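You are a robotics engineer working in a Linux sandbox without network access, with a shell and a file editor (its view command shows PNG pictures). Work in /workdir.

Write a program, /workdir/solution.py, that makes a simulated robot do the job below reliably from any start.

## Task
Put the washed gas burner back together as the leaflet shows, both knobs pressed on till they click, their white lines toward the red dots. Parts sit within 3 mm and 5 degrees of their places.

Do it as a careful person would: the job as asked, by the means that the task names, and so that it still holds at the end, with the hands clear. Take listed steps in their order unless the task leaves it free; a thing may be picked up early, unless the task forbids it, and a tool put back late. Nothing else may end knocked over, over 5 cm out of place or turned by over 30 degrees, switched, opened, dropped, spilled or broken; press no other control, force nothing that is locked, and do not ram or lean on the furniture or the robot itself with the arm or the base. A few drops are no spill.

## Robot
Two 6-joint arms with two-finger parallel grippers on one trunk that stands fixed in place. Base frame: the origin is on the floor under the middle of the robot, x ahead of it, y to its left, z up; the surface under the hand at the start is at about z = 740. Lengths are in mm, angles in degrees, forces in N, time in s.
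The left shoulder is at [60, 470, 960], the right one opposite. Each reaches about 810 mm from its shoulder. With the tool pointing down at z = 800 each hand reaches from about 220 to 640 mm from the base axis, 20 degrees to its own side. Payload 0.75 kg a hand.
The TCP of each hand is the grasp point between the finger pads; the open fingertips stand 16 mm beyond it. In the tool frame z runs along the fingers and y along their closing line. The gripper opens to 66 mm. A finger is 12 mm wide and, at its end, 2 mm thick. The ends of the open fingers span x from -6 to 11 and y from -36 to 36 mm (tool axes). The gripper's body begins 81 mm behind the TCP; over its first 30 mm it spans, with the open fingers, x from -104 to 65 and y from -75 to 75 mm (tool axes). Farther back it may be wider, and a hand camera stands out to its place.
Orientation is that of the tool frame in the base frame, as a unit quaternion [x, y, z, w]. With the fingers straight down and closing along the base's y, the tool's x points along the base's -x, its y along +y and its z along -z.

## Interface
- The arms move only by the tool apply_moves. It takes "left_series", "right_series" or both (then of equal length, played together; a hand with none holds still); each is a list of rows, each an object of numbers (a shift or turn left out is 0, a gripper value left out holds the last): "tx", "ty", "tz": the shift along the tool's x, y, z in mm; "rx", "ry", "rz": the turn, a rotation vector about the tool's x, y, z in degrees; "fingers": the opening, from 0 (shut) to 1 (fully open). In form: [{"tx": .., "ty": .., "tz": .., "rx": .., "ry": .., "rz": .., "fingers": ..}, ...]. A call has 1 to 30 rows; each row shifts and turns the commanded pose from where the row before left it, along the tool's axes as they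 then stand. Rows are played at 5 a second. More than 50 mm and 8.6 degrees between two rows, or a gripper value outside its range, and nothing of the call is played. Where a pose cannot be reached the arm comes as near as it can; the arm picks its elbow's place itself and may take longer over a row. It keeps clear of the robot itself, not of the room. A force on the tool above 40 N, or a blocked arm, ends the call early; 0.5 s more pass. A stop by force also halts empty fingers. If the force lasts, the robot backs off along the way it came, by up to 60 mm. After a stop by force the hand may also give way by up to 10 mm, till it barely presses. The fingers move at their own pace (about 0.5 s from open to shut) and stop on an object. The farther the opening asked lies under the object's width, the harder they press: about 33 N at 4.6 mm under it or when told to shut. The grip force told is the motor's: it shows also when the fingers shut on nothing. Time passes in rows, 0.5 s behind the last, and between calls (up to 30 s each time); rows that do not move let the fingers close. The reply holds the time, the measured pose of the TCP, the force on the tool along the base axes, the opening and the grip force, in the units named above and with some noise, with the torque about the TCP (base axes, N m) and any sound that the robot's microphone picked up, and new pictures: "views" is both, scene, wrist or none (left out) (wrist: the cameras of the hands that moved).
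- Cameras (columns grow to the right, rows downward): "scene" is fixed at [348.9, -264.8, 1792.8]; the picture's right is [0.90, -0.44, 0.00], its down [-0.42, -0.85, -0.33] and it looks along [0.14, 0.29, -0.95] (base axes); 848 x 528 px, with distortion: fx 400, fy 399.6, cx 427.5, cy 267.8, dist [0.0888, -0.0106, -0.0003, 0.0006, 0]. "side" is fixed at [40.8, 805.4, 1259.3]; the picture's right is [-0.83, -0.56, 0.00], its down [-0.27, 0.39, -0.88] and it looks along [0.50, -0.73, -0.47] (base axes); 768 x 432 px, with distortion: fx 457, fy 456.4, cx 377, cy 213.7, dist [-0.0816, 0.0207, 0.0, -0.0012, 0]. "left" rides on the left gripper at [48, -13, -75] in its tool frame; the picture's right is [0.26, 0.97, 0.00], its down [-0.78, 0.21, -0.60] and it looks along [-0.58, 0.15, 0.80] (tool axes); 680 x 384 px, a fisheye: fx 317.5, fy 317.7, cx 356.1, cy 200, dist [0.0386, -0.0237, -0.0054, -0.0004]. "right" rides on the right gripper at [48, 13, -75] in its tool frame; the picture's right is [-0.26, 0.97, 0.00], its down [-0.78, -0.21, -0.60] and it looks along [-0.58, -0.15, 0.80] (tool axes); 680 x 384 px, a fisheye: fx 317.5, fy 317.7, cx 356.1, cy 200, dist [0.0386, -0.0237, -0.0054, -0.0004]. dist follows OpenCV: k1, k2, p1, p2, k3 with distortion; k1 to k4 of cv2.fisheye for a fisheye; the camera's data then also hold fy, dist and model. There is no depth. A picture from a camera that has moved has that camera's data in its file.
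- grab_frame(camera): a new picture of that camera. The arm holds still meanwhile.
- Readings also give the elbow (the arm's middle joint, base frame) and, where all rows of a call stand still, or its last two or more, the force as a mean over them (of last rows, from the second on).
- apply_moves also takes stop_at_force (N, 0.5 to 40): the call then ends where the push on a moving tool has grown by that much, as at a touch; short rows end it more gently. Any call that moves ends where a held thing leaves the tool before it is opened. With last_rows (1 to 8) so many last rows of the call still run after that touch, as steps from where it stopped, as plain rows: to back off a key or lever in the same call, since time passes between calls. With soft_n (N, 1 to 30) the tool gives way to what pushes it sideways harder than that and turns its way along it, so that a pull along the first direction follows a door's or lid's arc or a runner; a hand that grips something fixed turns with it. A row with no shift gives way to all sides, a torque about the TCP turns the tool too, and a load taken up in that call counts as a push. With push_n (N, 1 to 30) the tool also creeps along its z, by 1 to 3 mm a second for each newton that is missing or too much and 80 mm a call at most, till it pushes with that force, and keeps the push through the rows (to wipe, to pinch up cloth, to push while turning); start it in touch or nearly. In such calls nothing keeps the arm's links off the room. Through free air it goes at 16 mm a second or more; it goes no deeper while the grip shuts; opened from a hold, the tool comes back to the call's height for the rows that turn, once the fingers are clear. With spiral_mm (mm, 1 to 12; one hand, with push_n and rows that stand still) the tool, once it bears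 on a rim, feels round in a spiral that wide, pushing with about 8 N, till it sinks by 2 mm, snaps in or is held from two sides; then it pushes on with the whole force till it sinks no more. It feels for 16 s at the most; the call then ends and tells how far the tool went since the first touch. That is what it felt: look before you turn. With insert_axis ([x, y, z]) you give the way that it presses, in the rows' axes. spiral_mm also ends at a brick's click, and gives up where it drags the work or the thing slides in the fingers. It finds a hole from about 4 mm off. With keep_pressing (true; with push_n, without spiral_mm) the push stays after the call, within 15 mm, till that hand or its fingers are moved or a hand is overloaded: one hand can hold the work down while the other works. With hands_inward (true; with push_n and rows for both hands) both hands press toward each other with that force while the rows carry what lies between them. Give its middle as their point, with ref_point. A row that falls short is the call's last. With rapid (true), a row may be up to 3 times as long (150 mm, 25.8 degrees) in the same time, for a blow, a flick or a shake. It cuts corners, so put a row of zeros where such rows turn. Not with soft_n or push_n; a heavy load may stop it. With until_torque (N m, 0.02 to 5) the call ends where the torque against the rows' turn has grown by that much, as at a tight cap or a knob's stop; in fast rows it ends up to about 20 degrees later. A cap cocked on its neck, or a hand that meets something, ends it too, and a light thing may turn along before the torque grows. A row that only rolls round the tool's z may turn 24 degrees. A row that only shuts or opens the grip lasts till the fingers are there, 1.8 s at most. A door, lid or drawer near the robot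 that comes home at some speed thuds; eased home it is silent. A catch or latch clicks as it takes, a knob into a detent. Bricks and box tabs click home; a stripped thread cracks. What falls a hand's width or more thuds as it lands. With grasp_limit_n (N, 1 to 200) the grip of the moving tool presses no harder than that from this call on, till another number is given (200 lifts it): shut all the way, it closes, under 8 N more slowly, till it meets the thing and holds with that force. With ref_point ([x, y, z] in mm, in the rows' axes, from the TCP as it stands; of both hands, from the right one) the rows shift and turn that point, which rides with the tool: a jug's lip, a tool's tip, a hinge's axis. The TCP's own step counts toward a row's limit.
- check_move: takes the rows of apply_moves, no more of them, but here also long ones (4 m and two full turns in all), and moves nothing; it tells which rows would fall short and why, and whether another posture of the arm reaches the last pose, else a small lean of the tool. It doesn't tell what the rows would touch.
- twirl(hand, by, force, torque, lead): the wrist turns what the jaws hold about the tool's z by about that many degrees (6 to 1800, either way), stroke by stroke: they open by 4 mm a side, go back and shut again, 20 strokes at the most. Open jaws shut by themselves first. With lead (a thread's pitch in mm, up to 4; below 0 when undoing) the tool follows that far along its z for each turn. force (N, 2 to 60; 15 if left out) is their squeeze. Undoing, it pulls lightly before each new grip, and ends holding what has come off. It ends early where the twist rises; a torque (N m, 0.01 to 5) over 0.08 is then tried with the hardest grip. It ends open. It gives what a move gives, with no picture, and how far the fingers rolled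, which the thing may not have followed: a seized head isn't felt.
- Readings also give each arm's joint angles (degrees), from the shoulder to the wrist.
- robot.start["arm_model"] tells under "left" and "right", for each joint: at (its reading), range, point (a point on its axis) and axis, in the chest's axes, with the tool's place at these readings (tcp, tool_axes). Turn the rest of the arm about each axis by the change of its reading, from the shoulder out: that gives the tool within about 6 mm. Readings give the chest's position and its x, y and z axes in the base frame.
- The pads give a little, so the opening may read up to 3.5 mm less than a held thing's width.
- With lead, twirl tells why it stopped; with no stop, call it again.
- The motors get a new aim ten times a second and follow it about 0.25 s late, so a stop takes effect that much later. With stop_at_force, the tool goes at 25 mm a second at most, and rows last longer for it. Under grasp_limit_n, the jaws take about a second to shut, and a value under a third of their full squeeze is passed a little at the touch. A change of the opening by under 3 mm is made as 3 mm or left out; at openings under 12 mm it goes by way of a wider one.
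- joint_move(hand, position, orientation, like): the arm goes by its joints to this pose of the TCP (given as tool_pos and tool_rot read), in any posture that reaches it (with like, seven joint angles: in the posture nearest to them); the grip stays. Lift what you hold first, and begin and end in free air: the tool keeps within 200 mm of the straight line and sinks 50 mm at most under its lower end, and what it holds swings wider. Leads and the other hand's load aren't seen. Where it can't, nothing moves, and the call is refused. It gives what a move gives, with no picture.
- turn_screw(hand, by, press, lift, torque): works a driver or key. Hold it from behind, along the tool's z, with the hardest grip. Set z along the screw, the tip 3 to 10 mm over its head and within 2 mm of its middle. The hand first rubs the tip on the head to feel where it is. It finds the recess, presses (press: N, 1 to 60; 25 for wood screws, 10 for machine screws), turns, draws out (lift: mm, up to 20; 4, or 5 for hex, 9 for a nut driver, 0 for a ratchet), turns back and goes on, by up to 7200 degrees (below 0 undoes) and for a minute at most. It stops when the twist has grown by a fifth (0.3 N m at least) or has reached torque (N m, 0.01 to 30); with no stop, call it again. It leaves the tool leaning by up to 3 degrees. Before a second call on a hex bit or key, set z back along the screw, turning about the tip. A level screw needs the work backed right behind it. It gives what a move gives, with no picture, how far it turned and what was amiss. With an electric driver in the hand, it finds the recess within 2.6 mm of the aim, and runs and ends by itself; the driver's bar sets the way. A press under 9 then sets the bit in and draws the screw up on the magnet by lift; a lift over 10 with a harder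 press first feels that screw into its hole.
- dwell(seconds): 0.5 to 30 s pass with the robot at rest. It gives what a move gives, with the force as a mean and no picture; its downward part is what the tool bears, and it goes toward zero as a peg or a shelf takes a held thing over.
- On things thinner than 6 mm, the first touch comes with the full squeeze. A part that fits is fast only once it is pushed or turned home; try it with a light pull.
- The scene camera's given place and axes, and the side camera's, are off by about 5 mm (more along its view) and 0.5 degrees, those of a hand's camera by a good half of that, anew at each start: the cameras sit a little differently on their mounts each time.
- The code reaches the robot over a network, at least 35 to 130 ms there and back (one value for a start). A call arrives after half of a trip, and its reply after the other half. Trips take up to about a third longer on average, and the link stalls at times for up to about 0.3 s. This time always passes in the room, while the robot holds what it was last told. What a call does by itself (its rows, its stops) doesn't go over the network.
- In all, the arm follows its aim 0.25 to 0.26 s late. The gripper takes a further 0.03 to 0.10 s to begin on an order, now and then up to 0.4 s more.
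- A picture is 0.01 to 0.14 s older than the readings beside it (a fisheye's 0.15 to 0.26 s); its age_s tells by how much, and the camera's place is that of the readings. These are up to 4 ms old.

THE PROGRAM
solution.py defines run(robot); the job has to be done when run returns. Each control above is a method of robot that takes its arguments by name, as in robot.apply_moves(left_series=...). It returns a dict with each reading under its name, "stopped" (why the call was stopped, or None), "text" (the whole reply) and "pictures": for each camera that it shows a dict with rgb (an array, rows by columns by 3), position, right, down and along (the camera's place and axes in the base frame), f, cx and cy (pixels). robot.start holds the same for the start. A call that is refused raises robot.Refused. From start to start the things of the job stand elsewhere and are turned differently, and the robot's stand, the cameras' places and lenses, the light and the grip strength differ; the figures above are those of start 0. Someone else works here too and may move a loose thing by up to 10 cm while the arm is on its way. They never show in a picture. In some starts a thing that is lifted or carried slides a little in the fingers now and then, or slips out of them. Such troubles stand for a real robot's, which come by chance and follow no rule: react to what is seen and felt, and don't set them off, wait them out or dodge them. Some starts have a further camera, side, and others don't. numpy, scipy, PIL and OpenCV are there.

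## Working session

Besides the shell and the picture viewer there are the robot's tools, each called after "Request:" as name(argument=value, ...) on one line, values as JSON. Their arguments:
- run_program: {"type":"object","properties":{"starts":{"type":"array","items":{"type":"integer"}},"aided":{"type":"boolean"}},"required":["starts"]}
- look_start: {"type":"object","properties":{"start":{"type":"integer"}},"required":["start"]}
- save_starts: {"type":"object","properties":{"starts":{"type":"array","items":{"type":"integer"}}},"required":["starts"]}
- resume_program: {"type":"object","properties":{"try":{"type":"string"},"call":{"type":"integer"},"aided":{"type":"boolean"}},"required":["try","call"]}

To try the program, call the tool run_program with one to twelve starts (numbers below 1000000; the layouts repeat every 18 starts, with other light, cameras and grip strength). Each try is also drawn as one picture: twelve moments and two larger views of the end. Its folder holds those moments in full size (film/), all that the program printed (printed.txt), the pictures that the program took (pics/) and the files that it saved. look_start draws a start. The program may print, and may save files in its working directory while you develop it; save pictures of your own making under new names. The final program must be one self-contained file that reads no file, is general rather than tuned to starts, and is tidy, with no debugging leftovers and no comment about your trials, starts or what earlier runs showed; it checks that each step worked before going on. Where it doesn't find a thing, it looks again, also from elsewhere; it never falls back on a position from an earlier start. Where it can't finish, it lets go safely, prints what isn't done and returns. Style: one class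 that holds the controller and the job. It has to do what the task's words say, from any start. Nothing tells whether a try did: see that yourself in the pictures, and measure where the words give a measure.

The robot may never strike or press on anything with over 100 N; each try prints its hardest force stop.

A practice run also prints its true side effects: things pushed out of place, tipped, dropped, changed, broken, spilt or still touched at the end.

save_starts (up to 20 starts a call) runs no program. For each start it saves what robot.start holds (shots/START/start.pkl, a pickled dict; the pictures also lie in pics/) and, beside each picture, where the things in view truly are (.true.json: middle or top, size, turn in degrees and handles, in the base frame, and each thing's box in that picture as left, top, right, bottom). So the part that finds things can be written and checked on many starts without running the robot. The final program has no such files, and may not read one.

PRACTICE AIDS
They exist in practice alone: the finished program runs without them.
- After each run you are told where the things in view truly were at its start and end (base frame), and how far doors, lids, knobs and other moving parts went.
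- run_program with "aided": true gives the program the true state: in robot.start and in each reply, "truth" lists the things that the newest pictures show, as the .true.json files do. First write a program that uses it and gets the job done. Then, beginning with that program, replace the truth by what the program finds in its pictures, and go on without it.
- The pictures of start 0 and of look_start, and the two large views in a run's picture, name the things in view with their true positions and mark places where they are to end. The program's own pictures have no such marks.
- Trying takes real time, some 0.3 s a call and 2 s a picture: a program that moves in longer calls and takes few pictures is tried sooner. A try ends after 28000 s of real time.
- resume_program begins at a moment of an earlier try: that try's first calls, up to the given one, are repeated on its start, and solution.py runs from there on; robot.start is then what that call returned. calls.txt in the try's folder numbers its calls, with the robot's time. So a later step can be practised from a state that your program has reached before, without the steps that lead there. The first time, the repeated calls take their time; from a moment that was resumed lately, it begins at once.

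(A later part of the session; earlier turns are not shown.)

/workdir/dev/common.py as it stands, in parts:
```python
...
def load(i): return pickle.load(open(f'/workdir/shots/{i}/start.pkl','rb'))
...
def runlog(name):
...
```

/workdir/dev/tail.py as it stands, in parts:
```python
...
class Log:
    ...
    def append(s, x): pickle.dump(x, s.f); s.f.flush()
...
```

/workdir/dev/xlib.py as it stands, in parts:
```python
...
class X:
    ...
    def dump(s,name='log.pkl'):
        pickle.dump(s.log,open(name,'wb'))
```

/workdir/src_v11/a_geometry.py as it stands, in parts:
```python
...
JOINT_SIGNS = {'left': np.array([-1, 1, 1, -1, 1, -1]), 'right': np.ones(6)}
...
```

```bash
cd /workdir; cat > dev/puts.py <<'E'
from replay import *
import sys,re
rows=[]
for run in sys.argv[1:]:
  for d in sorted(glob.glob(f'/workdir/runs/{run}_*')):
    name=d.split('/')[-1]
    try: L=runlog(name)
    except Exception as e: continue
    notes=[l.split(None,2) for l in open(d+'/notes.txt') if re.match(r' *\d+ +\d+ ',l)]
    cur=None
    for x in notes:
        n=int(x[0]); s=x[2]
        if s.startswith('MOVE'):
            m=re.match(r'MOVE (.*) (_\w+) (\w+) (\S+) (\d+)',s)
            cur=dict(run=name,kind=m[1],act=m[2],hand=m[3],cost=float(m[4]),grasp=int(m[5]),n=n,tries=0,felt=0,q=None,ok=False,first=None); rows.append(cur)
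        if cur is None: continue
        if s.startswith('inserted') or s.startswith('closed'):
            cur['tries']+=1
            if cur['q'] is None:
                cur['q']=np.delete(L[n][2][cur['hand']+'_joint angles'],2)*JOINT_SIGNS[cur['hand']]
        if s.startswith('felt'): cur['felt']+=1
        if s.startswith('checkpoint'): cur['ok']=True; cur=None
pickle.dump(rows,open('/tmp/puts.pkl','wb'))
E
cd dev; python puts.py 020 021 022 023 029; python - <<'E'
import pickle,numpy as np
np.set_printoptions(precision=0,suppress=True,linewidth=170)
R=pickle.load(open('/tmp/puts.pkl','rb'))
P=[r for r in R if r['act']=='_put' and r['q'] is not None]
for kinds in (['pan prong'],['knob'],['mixer tube'],['drip bowl','burner head','flame ring','burner crown','burner cap']):
  print(kinds)
  for lo,hi in ((0,30),(30,40),(40,50),(50,60),(60,80),(80,180)):
    S=[r for r in P if lo<=r['q'][2]<hi and r['kind'] in kinds]
    if S: print('  elbow',lo,hi,len(S),'tries',np.bincount([r['tries'] for r in S])[1:],'not ok',sum(not r['ok'] for r in S))
for r in P:
    if r['kind']=='pan prong' and (r['tries']>2 or not r['ok']) and r['run'][:3]!='023': print(r['run'],int(r['run'][9:])%18,r['n'],r['hand'],r['grasp'],r['cost'],r['tries'],r['felt'],r['ok'],r['q'])
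print([ (r['run'][9:],r['q'],r['cost']) for r in P if r['run'][9:] in('1018','1036') and r['grasp']==168 and r['kind']=='pan prong'])
E
```

```text
['pan prong']
  elbow 0 30 3 tries [1 0 1 0 0 0 0 1] not ok 2
  elbow 30 40 9 tries [6 1 0 0 1 1] not ok 4
  elbow 40 50 29 tries [22  4  2  0  0  0  1] not ok 8
  elbow 50 60 18 tries [13  1  2  1  1] not ok 5
  elbow 60 80 72 tries [57  8  2  1  1  1  0  0  0  2] not ok 16
  elbow 80 180 59 tries [42  7  3  2  0  0  0  0  0  5] not ok 17
['knob']
  elbow 30 40 3 tries [3] not ok 1
  elbow 40 50 5 tries [2 3] not ok 0
  elbow 50 60 19 tries [15  1  2  0  0  1] not ok 1
  elbow 60 80 27 tries [24  1  0  2] not ok 1
  elbow 80 180 15 tries [14  0  1] not ok 0
['mixer tube']
  elbow 40 50 4 tries [3 1] not ok 0
  elbow 50 60 24 tries [17  5  2] not ok 0
  elbow 60 80 42 tries [24 10  6  0  0  0  2] not ok 0
  elbow 80 180 6 tries [5 0 1] not ok 0
['drip bowl', 'burner head', 'flame ring', 'burner crown', 'burner cap']
  elbow 30 40 5 tries [4 0 1] not ok 0
  elbow 40 50 38 tries [32  3  2  0  1] not ok 0
  elbow 50 60 57 tries [50  3  3  0  0  0  0  1] not ok 0
  elbow 60 80 75 tries [71  3  1] not ok 1
  elbow 80 180 17 tries [17] not ok 0
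020_start1 1 727 left 46 5.81 3 0 False [ -59.   50.   46.   22.   87. -102.]
020_start11 11 670 right 7 0.74 3 0 False [47. 47. 58. -4. 44.  0.]
020_start11 11 704 right 7 0.56 5 0 True [47. 44. 64. -6. 36.  2.]
020_start14 14 513 right 154 2.63 3 0 False [ 52.  52.  54. -10.  30.  13.]
020_start14 14 548 right 154 4.65 6 0 True [ 52.  48.  65. -26.  16.  30.]
020_start15 15 1272 left 153 3.33 1 0 False [ -34.   31.   94.  -10.   18. -164.]
020_start6 6 601 right 69 10.45 3 0 True [46. 50. 48. -7. 39.  4.]
020_start6 6 730 right 153 2.6 4 0 True [  58.   35.   81.  -20.   28. -154.]
021_start184 4 645 left 153 2.87 10 0 False [ -25.   30.   92.  -31.   26. -137.]
021_start184 4 752 left 153 6.75 10 0 False [ -25.   30.   93.  -33.   23. -134.]
021_start184 4 953 left 174 4.49 10 0 False [-15.  54.  72. -66. 104. -48.]
021_start184 4 1069 left 174 8.86 10 0 False [-15.  53.  74. -66. 104. -46.]
021_start184 4 1248 left 4 0.0 3 0 True [-37.  30.  81.  -2.  73.   8.]
021_start185 5 687 right 8 2.87 10 0 False [ 45.  24. 102.  15.  14. -18.]
021_start185 5 800 right 8 7.35 10 0 False [ 45.  24. 100.  15.  16. -18.]
021_start185 5 909 right 8 12.05 10 0 False [ 45.  23. 105.  36.   8. -39.]
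021_start185 5 1090 right 168 3.29 7 0 True [ 60.  52.  48. -36.  88. -72.]
021_start185 5 1384 left 45 3.66 3 0 True [-48.  35.  68.   1.  65.  -8.]
022_start200 2 586 left 181 7.18 5 3 False [ -36.   57.   51.  -34.   22. -139.]
022_start207 9 845 right 153 3.77 4 1 True [  60.   29.   95.  -35.   17. -137.]
022_start208 10 582 right 68 9.38 3 1 True [48. 59. 26. -5. 60.  7.]
029_start1003 13 512 right 68 9.63 1 0 False [46. 62. 20.  0. 64.  0.]
029_start1018 10 933 right 68 9.05 5 3 False [48. 54. 38. -6. 51.  7.]
029_start1036 10 499 right 168 3.85 2 0 False [ 37.  31.  92.  16.  14. 159.]
029_start1036 10 695 right 68 9.0 6 3 True [48. 56. 34. -5. 54.  7.]
029_start1036 10 863 right 153 2.45 3 1 False [  61.   34.   86.  -35.   19. -135.]
029_start1038 12 545 left 159 8.27 3 1 True [ -24.   37.  108. -146.   45.  -16.]
029_start1067 5 716 right 153 2.67 3 0 True [  58.   41.   73.  -12.   24. -159.]
[('1018', array([ 37.,  32.,  90.,   9.,  18., 166.]), 4.24), ('1036', array([ 37.,  31.,  92.,  16.,  14., 159.]), 3.85), ('1036', array([ 37.,  33.,  92.,  13.,  14., 162.]), 3.79)]
```

```bash
cd /workdir; cat dev/t_plan.py; awk '$1>=408 && $1<=937' runs/029_start1036/notes.txt | grep -E "MOVE|SETBACK|inserted|felt|sits|checkpoint" | cut -c1-110 | sed 's/pan prong //; s/ q \[.*//' | head -70
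```

```text
from lib import *
import sys
class R: pass
def world(i):
    r=R(); r.start=load(i); J=BurnerJob(r); B,TH=true_things(truth(i)); J.state[24:]=*B[:3,3],heading(B)
    s=r.start['pictures']['scene']; J._find_fixtures(develop(s,camera_pose(s)))
    tr=[t for t in truth(i) if 'tray' in t['name']]
    if len(tr)==2: J.trays=[shift(*t['centre'][:2],740)@turn('z',t['yaw']+90) for t in tr]
    J.parts=[Record(kind=k,pose=T,home=T,seat=None,dropped=False,touched=False,known=True,clicked=False,line_seen=True,inspected=True,spurned=np.zeros((2,k.grasps[...,0,0].size))) for k,T in TH]
    return J
def gname(k,g):
    h=k.holds[g//len(k.spins)]; c=(h.tool@PAD)[:3,3]
    return '%d'%round(float(tilt(h.tool@turn('x',180))))+(('e' if h.width>10 else 'f')+'%d'%round(c[2])+('^' if h.tool[2,0]>0.05 else '') if k is PRONG else '')
def simulate(J,part,seat):
    k=part.kind; txt=''
    for n in range(9):
        try: m=J._plan(part,seat)
        except Setback as e:
            txt+='FAIL'; part.pose=J.base@seat; break
        if n==0: txt+='(%.1f)'%m.cost
        act=m.act.__name__
        if act in('_put','_set_down'):
            m.arm.held=None; part.pose=m.pose
            if act=='_put': break
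            txt+='_'
        else:
            arm=m.arm
            if act=="_pick": part.pose=m.pose
            for a in J.arms: a.held=None
            arm.held=part; part.grasp=m.grasp; part.grip=np.linalg.inv(k.grasps.reshape(-1,4,4)[m.grasp])
            txt+=('>' if act=='_pass' else '')+arm.name[0].upper()+gname(k,m.grasp)
    for a in J.arms: a.held=None
    part.seat=seat
    return txt
if __name__=='__main__':
  tables={}
  for i in map(int,sys.argv[1:]) if len(sys.argv)>1 else range(18):
    J=world(i); J.pass_tables=tables; out=[]; t=time.time()
    for k,seat in STEPS:
        if not [p for p in J.parts if p.kind is k and p.seat is None]: continue
        out.append(k.name.split()[-1][:2]+simulate(J,J._choose(k,seat),seat))
    print(i,'%.0fs'%(time.time()-t),' '.join(out),flush=True)
 408   778 sits 0.31 [0.96 0.24 0.24] 0.17 -0.76
 408   778 checkpoint 6
 410   794 MOVE _pick right 6.28 168 38.00
 441   829 MOVE _pass left 15.34 142 120.00
 468   878 MOVE _pass right 8.60 168 38.00
 499   925 MOVE _put right 3.85 168 38.00
 512   951 inserted 0 [0. 0.] [ 0.31  1.77 13.68  0.4   0.03 -0.05] False
 523   962 inserted 1 [0.5 1. ] [ 0.41  4.26 14.1   0.2   0.22 -0.14] False
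 525   963 MOVE _pass left 15.34 142 120.00
 553  1020 MOVE _pass right 8.60 168 38.00
 584  1067 MOVE _put right 3.79 168 38.00
 601  1096 inserted 0 [0. 0.] [ 0.26  1.48  0.53  0.24  0.11 -0.5 ] False
 602  1096 sits -1.71 [ 0.03 -4.89 -2.16] 5.79 -1.06
 606  1101 sits -0.01 [ 0.08  0.01 -0.05] 0.41 -0.64
 606  1101 checkpoint 7
 609  1111 MOVE _pick right 0.08 4 0.00
 646  1151 MOVE _put right 0.07 4 0.00
 661  1170 inserted 0 [0. 0.] [-0.04  0.18  1.28 -0.19 -1.    0.01] False
 662  1170 sits 1.57 [0.44 0.33 1.41] 0.92 0.01
 666  1175 sits 0.06 [ 0.06  0.41 -0.03] 0.49 -0.47
 666  1175 checkpoint 8
 668  1181 MOVE _pick right 15.33 68 35.00
 695  1213 MOVE _put right 9.00 68 35.00
 704  1232 inserted 0 [0. 0.] [ 2.87  0.36 17.72  0.15  0.14  0.1 ] False
 718  1245 inserted 1 [0.5  0.25] [ 3.24 -0.43 17.71  0.11 -1.51 -0.26] False
 729  1255 inserted 2 [-0.5  1. ] [ 3.36  1.28 17.59 -0.06 -0.81 -0.07] False
 730  1271 felt [ 6.72  1.22 14.69  0.29 -2.51 -0.12]
 741  1282 inserted 3 [ 0.25 -1.5 ] [ 2.81 -0.78 17.3  -0.17 -0.95 -0.71] False
 742  1299 felt [ 3.81 -0.56 14.18  0.22 -1.98 -1.13]
 754  1311 inserted 4 [0.5  1.75] [ 4.52  0.68 17.4  -0.26 -1.16 -0.3 ] False
 755  1328 felt [ 4.88  0.73 14.38 -0.08 -2.02  0.61]
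 771  1342 inserted 5 [-1.5  -2.25] [-2.48 -0.78  1.23  0.11 -0.74 -0.4 ] False
 772  1342 sits 0.49 [-3.14 -0.03  0.36] 0.76 -0.12
 776  1348 sits 0.18 [-0.2  -0.61 -0.11] 1.56 0.35
 776  1348 checkpoint 9
 778  1354 MOVE _pick right 11.96 45 10.00
 806  1382 MOVE _pass left 11.86 147 120.00
 832  1432 MOVE _pass right 7.49 153 38.00
 863  1482 MOVE _put right 2.45 153 38.00
 874  1500 inserted 0 [0. 0.] [-0.03 -3.68 18.73 -0.49 -0.14  0.05] False
 885  1511 inserted 1 [0.25 0.5 ] [ 0.37 -3.23 18.21 -1.09 -0.05 -0.14] False
 897  1523 inserted 2 [-1.25  0.25] [ 0.69 -2.77 18.09 -1.58  0.08 -0.41] False
 898  1540 felt [-0.27 -4.08 15.77 -2.47 -0.2   0.68]
 901  1542 MOVE _put right 4.69 153 38.00
 913  1557 inserted 0 [0. 0.] [ 0.31 -3.3  17.17 -1.28  0.23 -0.07] False
 932  1575 inserted 1 [-0.75  0.25] [-0.49 -1.26 -1.12 -1.73  0.18 -0.05] False
 933  1575 sits -0.01 [-1.84  2.84 -1.31] 2.86 1.14
 937  1580 sits -1.74 [-0.38  0.93 -1.93] 1.82 2.41
 937  1580 checkpoint 10
```

```bash
cd /workdir; ls; wc -l src/*; cat src/a_geometry.py
```

```text
dev
pics
runs
shots
solution.py
src
src_v10
src_v11
src_v5
src_v6
src_v7
src_v8
src_v9
start0
v
  203 src/a_geometry.py
  235 src/b_shapes.py
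  339 src/c_vision.py
 1107 src/d_job.py
    2 src/e_run.py
 1886 total
"""Puts the washed gas burner back together in the order of its leaflet.

Lengths are in mm and angles in degrees. A pose is a 4 x 4 matrix, a twist is a shift followed by
a rotation vector, and the covariance of a pose is that of a twist in the thing's own axes.
Things are found and measured by laying the outlines of their shapes on the edges in a picture.
"""
from contextlib import suppress
from itertools import chain, product
from types import SimpleNamespace as Record

import cv2
import numpy as np
from scipy.spatial import cKDTree
from scipy.spatial.transform import Rotation

# ------------------------------------------------------------------------------------------ poses


def shift(*xyz):
    xyz = np.asarray(xyz[0] if len(xyz) == 1 else xyz, float)
    pose = np.tile(np.eye(4), xyz.shape[:-1] + (1, 1))
    pose[..., :3, 3] = xyz
    return pose


def turn(axis, degrees):
    angle = np.radians(degrees)
    i, j = {'x': (1, 2), 'y': (2, 0), 'z': (0, 1)}[axis]
    pose = np.tile(np.eye(4), np.shape(angle) + (1, 1))
    pose[..., i, i] = pose[..., j, j] = np.cos(angle)
    pose[..., j, i], pose[..., i, j] = np.sin(angle), -np.sin(angle)
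    return pose


def twist(vector):
    vector = np.asarray(vector, float)
    pose = shift(vector[..., :3])
    pose[..., :3, :3] = Rotation.from_rotvec(vector[..., 3:], degrees=True).as_matrix()
    return pose


def untwist(pose):
    spin = Rotation.from_matrix(pose[..., :3, :3]).as_rotvec(degrees=True)
    return np.concatenate([pose[..., :3, 3], spin], -1)


def between(first, second):
    """The second pose in the axes of the first."""
    return np.linalg.inv(first) @ second


def apply(pose, points):
    """Points (n x 3) carried by one pose or by each of many."""
    return points @ np.swapaxes(pose[..., :3, :3], -1, -2) + pose[..., None, :3, 3]


def spread(sigmas, frame=np.eye(4)):
    """Covariance of a pose that is uncertain along and about the axes of a frame given in it."""
    carry = untwist(frame @ twist(1e-4 * np.diag(sigmas)) @ np.linalg.inv(frame)) / 1e-4
    return carry.T @ carry


def unit(vectors):
    return vectors / (np.linalg.norm(vectors, axis=-1, keepdims=True) + 1e-12)


def ramp(value, low, high):
    return np.clip((value - low) / (high - low), 0, 1)


def tilt(pose):
    return np.degrees(np.arccos(np.clip(pose[..., 2, 2], -1, 1)))


def heading(pose):
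    return np.degrees(np.arctan2(pose[1, 0] - pose[0, 1], pose[0, 0] + pose[1, 1]))


def middle(kind, pose):
    return pose[:3, :3] @ kind.middle + pose[:3, 3]


def level_axes(kind, pose):
    """Axes like the robot's at the lowest level of a part, given in the part's own."""
    foot = *middle(kind, pose)[:2], apply(pose, kind.points)[:, 2].min()
    return between(pose, shift(foot))


def likeliest(cov, misses):
    """Where in a plane to try next for a hole, given the doubt about it and the tries that missed."""
    spots = np.array(list(product(np.arange(-7, 7.1, 0.25), repeat=2)))
    chances = np.exp(-0.5 * np.sum(spots @ np.linalg.inv(cov) * spots, 1))
    for miss in misses:
        chances *= 1 - 0.85 * np.exp(-0.5 * np.sum((spots - miss) ** 2, 1))
    return spots[chances.argmax()]


def pointing(yaw, lean):
    """A tool that points down, its camera at the rear, leaning forward along that yaw."""
    return turn('z', yaw) @ turn('y', 180 - np.asarray(lean, float))


# ------------------------------------------------------------------------------------------- arms

SHOULDERS = {'left': np.array([60., 470, 960]), 'right': np.array([60., -470, 960])}
JOINT_SIGNS = {'left': np.array([-1, 1, 1, -1, 1, -1]), 'right': np.ones(6)}
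UPPER_ARM, ELBOW_OFFSET, FOREARM, HAND_LENGTH = 300, 59.55, 300, 199.8
LOWEST_JOINTS = np.array([-120, -70, 23, -150, 8, -168])
HIGHEST_JOINTS = np.array([120, 66, 155, 150, 122, 168])
JOINT_SAG = np.array([0, 0.135, 0.075, 0.25, 0.2, 0])        # per mm that a degree lifts the hand
JOINT_PLAY = np.array([0.1, 0.05, 0.36, 0.1, 0.13, 0.1])     # friction, to either side
JOINT_DRAG = np.array([0, 0.085, 0, 0, 0, 0])                # more friction, per mm as above

# The hand in the tool's axes. A finger's sections are z, x from, x to, y from and y to (outward
# from half the opening); the boxes of the body are x from, x to, half of y, z from and z to.
FINGER = np.array([(-84, -36, 29, 8, 28), (-57, -28, 25, 6.5, 27), (-49, -24.6, 26.8, 6, 27),
                   (-44, -23, 25.4, 5.6, 27), (-41, -22, 22, 5.4, 27), (-40, -21.6, 21, 5.3, 21.6),
                   (16.2, -2.5, 8.1, 0, 2)])
HAND_BODY = np.array([(-35, 32, 75, -112, -74), (40, 64, 26, -100, -60),
                      (-104, -35, 26, -130, -82), (-42, 42, 40, -240, -110)])
PAD = shift(3, 0, 9)   # the place on the fingers that is laid against a part


def squared(grip, grasp):
    """A part's pose in the tool's axes, turned and shifted so that the pads lie flat on it."""
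    slip = untwist(between(PAD, grip @ grasp @ PAD)) * (1, 0, 1, 0, 1, 0)
    return PAD @ twist(slip) @ np.linalg.inv(grasp @ PAD)


def forward(hand, joints):
    q = np.moveaxis(joints, -1, 0)
    return (shift(SHOULDERS[hand]) @ turn('z', q[0]) @ turn('y', q[1])
            @ shift(ELBOW_OFFSET, 0, UPPER_ARM) @ turn('y', q[2]) @ shift(0, 0, FOREARM)
            @ turn('z', q[3]) @ turn('y', q[4]) @ turn('z', q[5]) @ shift(0, 0, HAND_LENGTH))


def backward(hand, tool):
    """Joint angles for tool poses; beyond reach the elbow comes out straight."""
    wrist = tool[..., :3, 3] - HAND_LENGTH * tool[..., :3, 2] - SHOULDERS[hand]
    x, y, z = np.moveaxis(wrist, -1, 0)
    upper, bend = np.hypot(UPPER_ARM, ELBOW_OFFSET), np.arctan2(ELBOW_OFFSET, UPPER_ARM)
    span = np.clip(np.linalg.norm(wrist, axis=-1), 50, upper + FOREARM - 1e-6)
    rise = np.arccos((upper ** 2 + span ** 2 - FOREARM ** 2) / (2 * upper * span))
    fold = np.arccos((span ** 2 - upper ** 2 - FOREARM ** 2) / (2 * upper * FOREARM))
    arm = np.degrees([np.arctan2(y, x), np.arctan2(np.hypot(x, y), z) - rise - bend, fold + bend])
    rest = between(turn('z', arm[0]) @ turn('y', arm[1] + arm[2]), tool)
    return np.stack([*arm, np.degrees(np.arctan2(rest[..., 1, 2], rest[..., 0, 2])), tilt(rest),
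                     np.degrees(np.arctan2(rest[..., 2, 1], -rest[..., 2, 0]))], -1)


def jacobian(hand, joints, depth=0):
    """How far a point on the tool's axis moves along x, y and z for a degree of each joint."""
    tools = forward(hand, joints[..., None, :] + 1e-3 * np.vstack([np.zeros(6), np.eye(6)]))
    points = (tools @ (0, 0, depth, 1))[..., :3]
    return np.swapaxes(points[..., 1:, :] - points[..., :1, :], -1, -2) / 1e-3


def lags(hand, joints):
    """By how much the commands lead the joints for the arm's weight, and for their friction."""
    levers = jacobian(hand, joints, -110)[..., 2, :]
    return JOINT_SAG * levers, JOINT_PLAY + JOINT_DRAG * np.abs(levers)


def strain(joints):
    """How awkward a posture is; infinite where the arm cannot take it."""
    margin = np.minimum(joints - LOWEST_JOINTS, HIGHEST_JOINTS - joints)
    cost = (ramp(margin, 14, 0) ** 2).sum(-1) + 2 * ramp(joints[..., 2], 70, 30) ** 2
    cost += (joints[..., 3] / 90) ** 2 + 2 * ramp(joints[..., 4], 28, 8) ** 2
    cost += 0.3 * (joints[..., 5] / 150) ** 2
    return np.where(margin.min(-1) > 0, cost, np.inf)


def clearance(tools, points, inner, outer, load=None):
    """The least gap between the points and the hand at each tool pose.

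    The fingers count at all openings from inner to outer. A load is the pose of a held part in
    the tool's axes and the two corners of the box that it fills.
    """
    centres = tools[:, :3, 3]
    near = np.all((points > centres.min(0) - 170) & (points < centres.max(0) + 170), 1)
    local = apply(np.linalg.inv(tools), np.vstack([points[near], (0, 0, -1e4)])).astype(np.float32)
    x, y, z = local[..., 0], np.abs(local[..., 1]), local[..., 2]
    x0, x1, _, y1 = (np.interp(z, FINGER[:, 0], column) for column in FINGER.T[1:])
    gap = np.maximum.reduce([x0 - x, x - x1, inner / 2 - y, y - y1 - outer / 2,
                             z - FINGER[-1, 0], FINGER[0, 0] - z])
    for x0, x1, half, z0, z1 in HAND_BODY:
        gap = np.minimum(gap, np.maximum.reduce([x0 - x, x - x1, y - half, z0 - z, z - z1]))
    if load is not None:
        pose, low, high = load
        own = apply(np.linalg.inv(pose), local)
        gap = np.minimum(gap, np.maximum(low - own, own - high).max(-1))
    return gap.min(1)


def hand_corners(opening):
    """The corners of the hand in the tool's axes, those of the fingertips last."""
    body = [(x, side * half, z) for x0, x1, half, z0, z1 in HAND_BODY
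            for x, side, z in product((x0, x1), (1, -1), (z0, z1))]
    fingers = [(x, side * (opening / 2 + y1), z) for z, x0, x1, _, y1 in FINGER
               for x, side in product((x0, x1), (1, -1))]
    return np.array(body + fingers)
```

```bash
cd /workdir; cat src/b_shapes.py
```

```text
# ----------------------------------------------------------------------------------------- shapes


def solid(rings, look, closed=False):
    """A mesh of quads through a stack of rings of points; look names its colour, if it counts."""
    count, size, _ = rings.shape
    i, j = np.mgrid[:count if closed else count - 1, :size]
    up, on = (i + 1) % count * size, (j + 1) % size
    quads = np.stack([i * size + j, i * size + on, up + on, up + j], -1).reshape(-1, 4)
    points = rings.reshape(-1, 3)
    corners = points[quads]
    normals = unit(np.cross(corners[:, 2] - corners[:, 0], corners[:, 3] - corners[:, 1]))
    faces = {(a, b): face for face, quad in enumerate(quads.tolist())
             for a, b in zip(quad, quad[1:] + quad[:1])}
    edges = np.array([(a, b, face, faces[b, a]) for (a, b), face in faces.items()
                      if a < b and (b, a) in faces])
    sharp = normals[edges[:, 2:]].prod(1).sum(1) < 0.6
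    return Record(points=points, quads=quads, normals=normals, edges=edges, sharp=sharp, look=look)


def lathe(profile, look, at=(0, 0, 0), sides=32, hollow=False):
    """A round solid; its profile (radius, height) runs outward, up and inward again."""
    if not hollow:
        profile = [(1e-3, profile[0][1]), *profile, (1e-3, profile[-1][1])]
    radius, height = np.array(profile, float).T[..., None]
    angle = np.arange(sides) * 2 * np.pi / sides
    radius = radius * (1 + (np.pi / sides) ** 2 / 3)
    rings = np.stack([radius * np.cos(angle), radius * np.sin(angle), height + 0 * angle], -1)
    return solid(rings + at, look, hollow)


def slab(sections, half, look, pose=np.eye(4)):
    """A plate in the x-z plane; each section is a left and a right corner (x, z), bottom first."""
    rings = np.array([[(a, -half, b), (c, -half, d), (c, half, d), (a, half, b)]
                      for a, b, c, d in sections], float)
    ends = [ring.mean(0) + 1e-3 * (ring - ring.mean(0)) for ring in rings[[0, -1]]]
    return solid(apply(pose, np.array([ends[0], *rings, ends[1]])), look)


def box(x0, x1, half, z0, z1, look, pose=np.eye(4)):
    return slab([(x0, z0, x1, z0), (x0, z1, x1, z1)], half, look, pose)


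def basin(profile, half_x, half_y, look):
    """A solid with rounded corners; its profile (radius of the corners, height) runs upward."""
    angles = np.radians([90 * side + angle for side in range(4)
                         for angle in (*np.zeros(7), 22.5, 45, 67.5)])
    corners = np.array([(1, -1), (1, 1), (-1, 1), (-1, -1), (1, -1)]) * (half_x, half_y)
    shares = np.minimum(np.arange(10) / 6, 1)[:, None]
    spine = np.vstack([a + shares * (b - a) for a, b in zip(corners, corners[1:])])
    outward = np.stack([np.cos(angles), np.sin(angles)], -1)
    rings = [np.c_[spine + radius * outward, np.full(40, z)] for radius, z in profile]
    return solid(np.array([rings[0] * (1e-3, 1e-3, 1), *rings, rings[-1] * (1e-3, 1e-3, 1)]), look)


def dot(radius, at, look):
    return lathe([(radius, 0.1), (radius, 0.12)], look, at, 16)


def cloud(shape, spacing=6):
    """Points spread over the faces of a shape."""
    patches = []
    for mesh in shape:
        for a, b, c, d in mesh.points[mesh.quads]:
            u, v = (np.linspace(0, 1, int(max(map(np.linalg.norm, sides)) / spacing * 1.5) + 2)
                    for sides in ((b - a, c - d), (d - a, c - b)))
            low, high = a + u[:, None] * (b - a), d + u[:, None] * (c - d)
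            patches.append((low + v[:, None, None] * (high - low)).reshape(-1, 3))
    points = np.vstack(patches)
    points = points[np.argsort(-points[:, 2] - 0.1 * np.hypot(*points.T[:2]))]
    return points[np.unique(np.round(points / spacing), axis=0, return_index=True)[1]]


def hand_points(opening):
    """Points spread over the hand, in the tool's axes."""
    z, x0, x1, y0, y1 = FINGER.T + opening / 2 * np.array([0, 0, 0, 1, 1])[:, None]
    rings = np.array([(x0, y0, z), (x1, y0, z), (x1, y1, z), (x0, y1, z)]).transpose(2, 0, 1)
    finger = cloud([solid(rings, None)], 8)
    body = cloud([box(*row, None) for row in HAND_BODY], 22)
    return np.vstack([finger, finger * (1, -1, 1), body])


def hand_gaps(kind, tool, width, wanted):
    """The gap between a hand that holds a part and the other as it comes to each wanted grasp."""
    hand, grasps = apply(tool, hand_points(width + 6)), kind.grasps.reshape(-1, 4, 4)
    spans = np.repeat([(hold.width, hold.opening) for hold in kind.holds], len(kind.spins), 0)
    gaps = np.zeros(len(grasps))
    for span in np.unique(spans[wanted], axis=0):
        some = wanted & (spans == span).all(1)
        gaps[some] = np.min([clearance(grasps[some] @ shift(0, 0, -back), hand, *span)
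                             for back in (0, 40)], 0)
    return gaps


def holds(width, room, contact, leans, yaws=(0,), back=0.0, toll=0.0, risk=0.0):
    """Ways to hold a part, one for each lean and yaw about a contact frame in the part's axes.

    The room is left beside the part as the fingers come, and a shallow hold stays back from the
    contact. The risk counts against taking the part so, and the toll against fitting it so.
    """
    return [Record(width=width, opening=width + 2 * room, toll=toll, risk=risk,
                   tool=contact @ pointing(yaw, lean) @ shift(0, 0, -back) @ np.linalg.inv(PAD))
            for yaw in yaws for lean in leans]


def kind(name, shape, ways, entry, guided, falls, release=-2, spins=range(0, 360, 15),
         marks=None, turns=(0,), hug=0):
    """A kind of part.

    Its grasps are tool poses in its axes: a row for each way to hold it, a column for each spin
    about its axis. At the entry's height above its seat it can first touch, below the guided
    height it is surely in, and the hand takes it down to the release height at most. The falls
    are the turns by which it can lie tipped over. Upright it is known by its marks, and it may
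    stand at each of the turns. To stand straight it is kept toward the burner's middle by the hug.
    """
    points, spins = cloud(shape, 4), turn('z', np.array(spins))
    low, high = points.min(0), points.max(0)
    for way in ways:
        x, y, z = (apply(np.linalg.inv(way.tool), points) - PAD[:3, 3]).T
        way.approach = max(32, 20 - z[(np.abs(x) < 20) & (np.abs(y) < way.opening / 2 + 9)].min())
    fallen = []
    for fall in falls:
        tipped = fall @ shift(-(low + high) / 2)
        angles = np.arange(0, 1 if fall is OVER else 360, 15)
        fallen.append(shift(0, 0, -apply(tipped, points)[:, 2].min()) @ turn('z', angles) @ tipped)
    return Record(name=name, shape=shape, points=cloud(shape), skin=cKDTree(points), low=low,
                  high=high, middle=(low + high) / 2, holds=ways, spins=spins,
                  grasps=np.array([spins @ way.tool for way in ways]), entry=entry, guided=guided,
                  release=release, marks=marks or shape, upright=turn('z', np.array(turns)),
                  fallen=fallen, hug=hug)


TABLE = 740.0          # heights in the robot's frame
TRAY_FLOOR = 744.0
PLATE = 810.0

# The base's axes start in the middle of the burner, on the plate; x leads away from the knobs.
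SOCKETS = [turn('z', angle) @ shift(98, 0, 0) for angle in (315, 225, 45, 135)]
NOZZLES = [shift(0, y, 20.2) for y in (-15, 15)]
SPINDLES = [shift(-138, y, 0) for y in (-55, 55)]
BASE_BODY = [box(-170, 110, 115, -62, 0, None)]
BASE = [lathe([(35, 0), (35, 13.7), (32, 14), (32, 20.2)], None),
        *(box(-13.25, 13.25, 7.8, 0, 17.35, 'dark', at) for at in SOCKETS),
        *(lathe([(3.7, 0), (3.7, 10.7), (3.1, 11.3)], 'brass', at[:3, 3], 16) for at in NOZZLES),
        *(lathe([(2.85, 0), (2.85, 13.1), (2.25, 13.7)], 'brass', at[:3, 3], 16)
          for at in SPINDLES),
        *(dot(3.7, at[:3, 3] + (28, 0, 0), 'red') for at in SPINDLES),
        *(dot(1.7, (at @ turn('z', angle) @ shift(28.1, 0, 0))[:3, 3], 'dark')
          for at in SPINDLES for angle in (90, 135))]
GAS_INLET = [box(110, 135, 9, -50, -30, None, shift(0, -70, 0))]
HOLDER = [box(-14, 14, 8.5, 0, 18.5, None)]
TRAY = [basin([(12, 0), (18, 9), (18, 11), (17, 12)], 147, 117, 'cream')]
TRAY_RIM = [*(box(x - 3, x + 3, 135, 11, 13, None) for x in (-162, 162)),
            *(box(-165, 165, 3, 11, 13, None, shift(0, y, 0)) for y in (-132, 132))]
LEAFLET = [box(0, 2, 212, 0, 300, 'white', turn('y', 29.5))]
ROBOT_STAND = [box(175, 190, 590, 780, 848, None)]

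LEANS = (-50, -35, -20, -10, 0, 10, 20, 28, 35, 42, 48, 54)
FEW_LEANS = (-35, -20, 0, 15, 30, 45)
FLAT_LEANS = (-110, -90, -75, -62, 62, 75, 90, 110)
EDGE_LEANS = (-56, -50, -44, -38, 44, 50, 56)
UPWARD_LEANS = (-150, -120, 120, 150, 180)
OVER = turn('x', 180)
NEVER = np.inf         # the toll of a hold that only serves to turn a part over or to pass it on

BOWL = kind('drip bowl',
            [lathe([(35.5, 0), (62.7, 0), (75, 15.6), (75, 17), (73, 17), (61.7, 2.4),
                    (35.5, 2.4)], 'dark', sides=48, hollow=True)],
            holds(2, 4.5, shift(0, 70.2, 11.5) @ turn('x', -28), (-15, 0, 15), (0, 180)),
            entry=20.2, guided=7, falls=[])
TUBE = kind('mixer tube',
            [lathe([(7.2, 0), (7.9, 0.7), (7.9, 21.3), (7.2, 22), (5.5, 22), (4.2, 20.5)], 'brass',
                   sides=24), dot(4.2, (0, 0, 20.5), 'dark')],
            [*holds(15.8, 6, shift(0, 0, 15.5), LEANS),
             *holds(15.8, 4, shift(0, 0, 15.5), LEANS, back=3.5, toll=3),
             *holds(15.8, 4, shift(0, 0, 11), (-90, 70, 110), back=3, toll=NEVER),
             *holds(22, 4, shift(0, 0, 11) @ turn('x', 90), (-20, 0, 20), back=3, toll=NEVER,
                    risk=4)],
            entry=11.3, guided=6, falls=[turn('x', 90)])
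OTHER_END = shift(0, 0, 22) @ OVER   # both ends of a tube are alike
HEAD_DOTS = [dot(3.7, turn('z', angle)[:3, 0] * 41.3 + (0, 0, 35.3), 'dark')
             for angle in range(0, 360, 60)]
HEAD = kind('burner head',
            [lathe([(32.8, 0), (32.8, 34.7), (50, 34.7), (50, 35.3), (33, 35.3), (33, 40), (32, 41),
                    (30, 41), (29, 40), (29, 35.3), (12.1, 35.3), (12.1, 52.1), (11.2, 53)],
                   'steel', sides=40), *HEAD_DOTS],
            holds(24.2, 6, shift(0, 0, 49), LEANS), entry=30, guided=4.5, falls=[turn('x', 63.6)],
            marks=HEAD_DOTS, turns=range(0, 60, 6))
RING = kind('flame ring',
            [lathe([(33.3, 0), (51, 0), (51, 7.7), (46.9, 12.5), (33.3, 12.5)], 'brass', sides=48,
                   hollow=True)],
            [*holds(17.7, 5, shift(0, 42.15, 13.2), LEANS, (0, 180)),
             *holds(17.7, 5, shift(0, 42.15, 1) @ OVER, FEW_LEANS, toll=NEVER)],
            entry=6, guided=4.4, falls=[OVER], release=1.5)
CROWN = kind('burner crown', [lathe([(19, 0), (19, 25.2), (18.2, 26)], 'brass')],
             [*holds(38, 5, shift(0, 0, 20), LEANS),
              *holds(38, 5, shift(0, 0, 9), (*FLAT_LEANS, *UPWARD_LEANS), toll=NEVER)],
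             entry=17.7, guided=9, falls=[turn('x', 90)])
CAP = kind('burner cap',
           [lathe([(11.2, 0), (11.2, 7.9), (20.5, 7.9), (22, 9.4), (22, 14.3), (20.3, 16)],
                  'dark')],
           [*holds(44, 6, shift(0, 0, 13), LEANS),
            *holds(22.4, 6, shift(0, 0, -2) @ OVER, FEW_LEANS, toll=NEVER)],
           entry=8, guided=3.8, falls=[turn('x', 40), OVER])
PRONG_TOP = [(-10, 73.4, 10, 73.4), (-10, 73.41, 10, 87.8), (-10, 73.42, 4.6, 93),
             (-10.01, 73.43, -10, 92.2), (-56, 80.7, -56, 89.6)]
PRONG_ARM = shift(-10, 0, 82.8) @ turn('y', 2.9)
PRONG_FACES = turn('x', [90, -90]) @ shift(0, 0, 5.3)   # to take it when it lies flat
PRONG = kind('pan prong', [slab([(-10, 0, 10, 0), *PRONG_TOP], 4.35, 'dark')],
             [*holds(8.7, 8, shift(0, 0, 42), LEANS + FLAT_LEANS, (180,)),
              *holds(8.7, 8, shift(0, 0, 42), LEANS + FLAT_LEANS, toll=3),
              *holds(8.7, 8, shift(0, 0, 62), LEANS + FLAT_LEANS, (180,), toll=3),
              *holds(8.7, 8, shift(-1, 0, 81), LEANS + FLAT_LEANS, (0, 180), toll=7, risk=3),
              *holds(8.7, 8, shift(-38, 0, 85), LEANS + FLAT_LEANS, (0, 180), toll=NEVER, risk=3),
              *holds(8.7, 8, shift(0, 0, 10), UPWARD_LEANS, (0, 180), toll=NEVER),
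              *holds(20, 7, shift(0, 0, 40), EDGE_LEANS + FLAT_LEANS, (90, 270), toll=1),
              *holds(20, 7, shift(0, 0, 33), (38, *EDGE_LEANS, *FLAT_LEANS), (90, 270), toll=2),
              *holds(20, 7, shift(0, 0, 58), FLAT_LEANS, (90, 270), toll=4),
              *(way for z, face in product((8, 20, 33, 46, 59), PRONG_FACES)
                for way in holds(20, 4.5, shift(0, 0, z) @ face, FEW_LEANS, (90, 270), toll=9,
                                 risk=10 - z / 20)),
              *(way for x, face in product((12, 24, 36), PRONG_FACES)
                for way in holds(18.8 - 0.215 * x, 4.5, PRONG_ARM @ shift(-x, 0, 0) @ face,
                                 FEW_LEANS, (0, 180), toll=NEVER, risk=11 + x / 10))],
             entry=17.4, guided=12, spins=[0], turns=range(-102, -77, 6), hug=3,
             falls=[*turn('x', [90, -90, 0, 45, -45]) @ turn('y', -60.3), *turn('y', [90, 183.2])],
             marks=[slab([(-10, 19, 10, 19), *PRONG_TOP], 4.35, 'dark')])
KNOB_LINE = [box(0.2, 12.8, 1.6, 24, 24.15, 'white')]
KNOB = kind('knob',
            [lathe([(19, 0), (19, 4), (17, 7.2), (14.8, 7.2), (15, 21.1), (12.8, 24)], 'dark')],
            [*(way for lean in LEANS
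               for way in holds(30.5, 6, shift(0, 0, 17), [lean], toll=(lean / 24) ** 6)),
             *holds(38, 5, shift(0, 0, 2), (*FLAT_LEANS, *UPWARD_LEANS), toll=NEVER)],
            entry=13.7, guided=9, falls=[turn('x', 103), OVER], release=-12)
KEYED = (PRONG, KNOB)   # these have to sit at one heading
```

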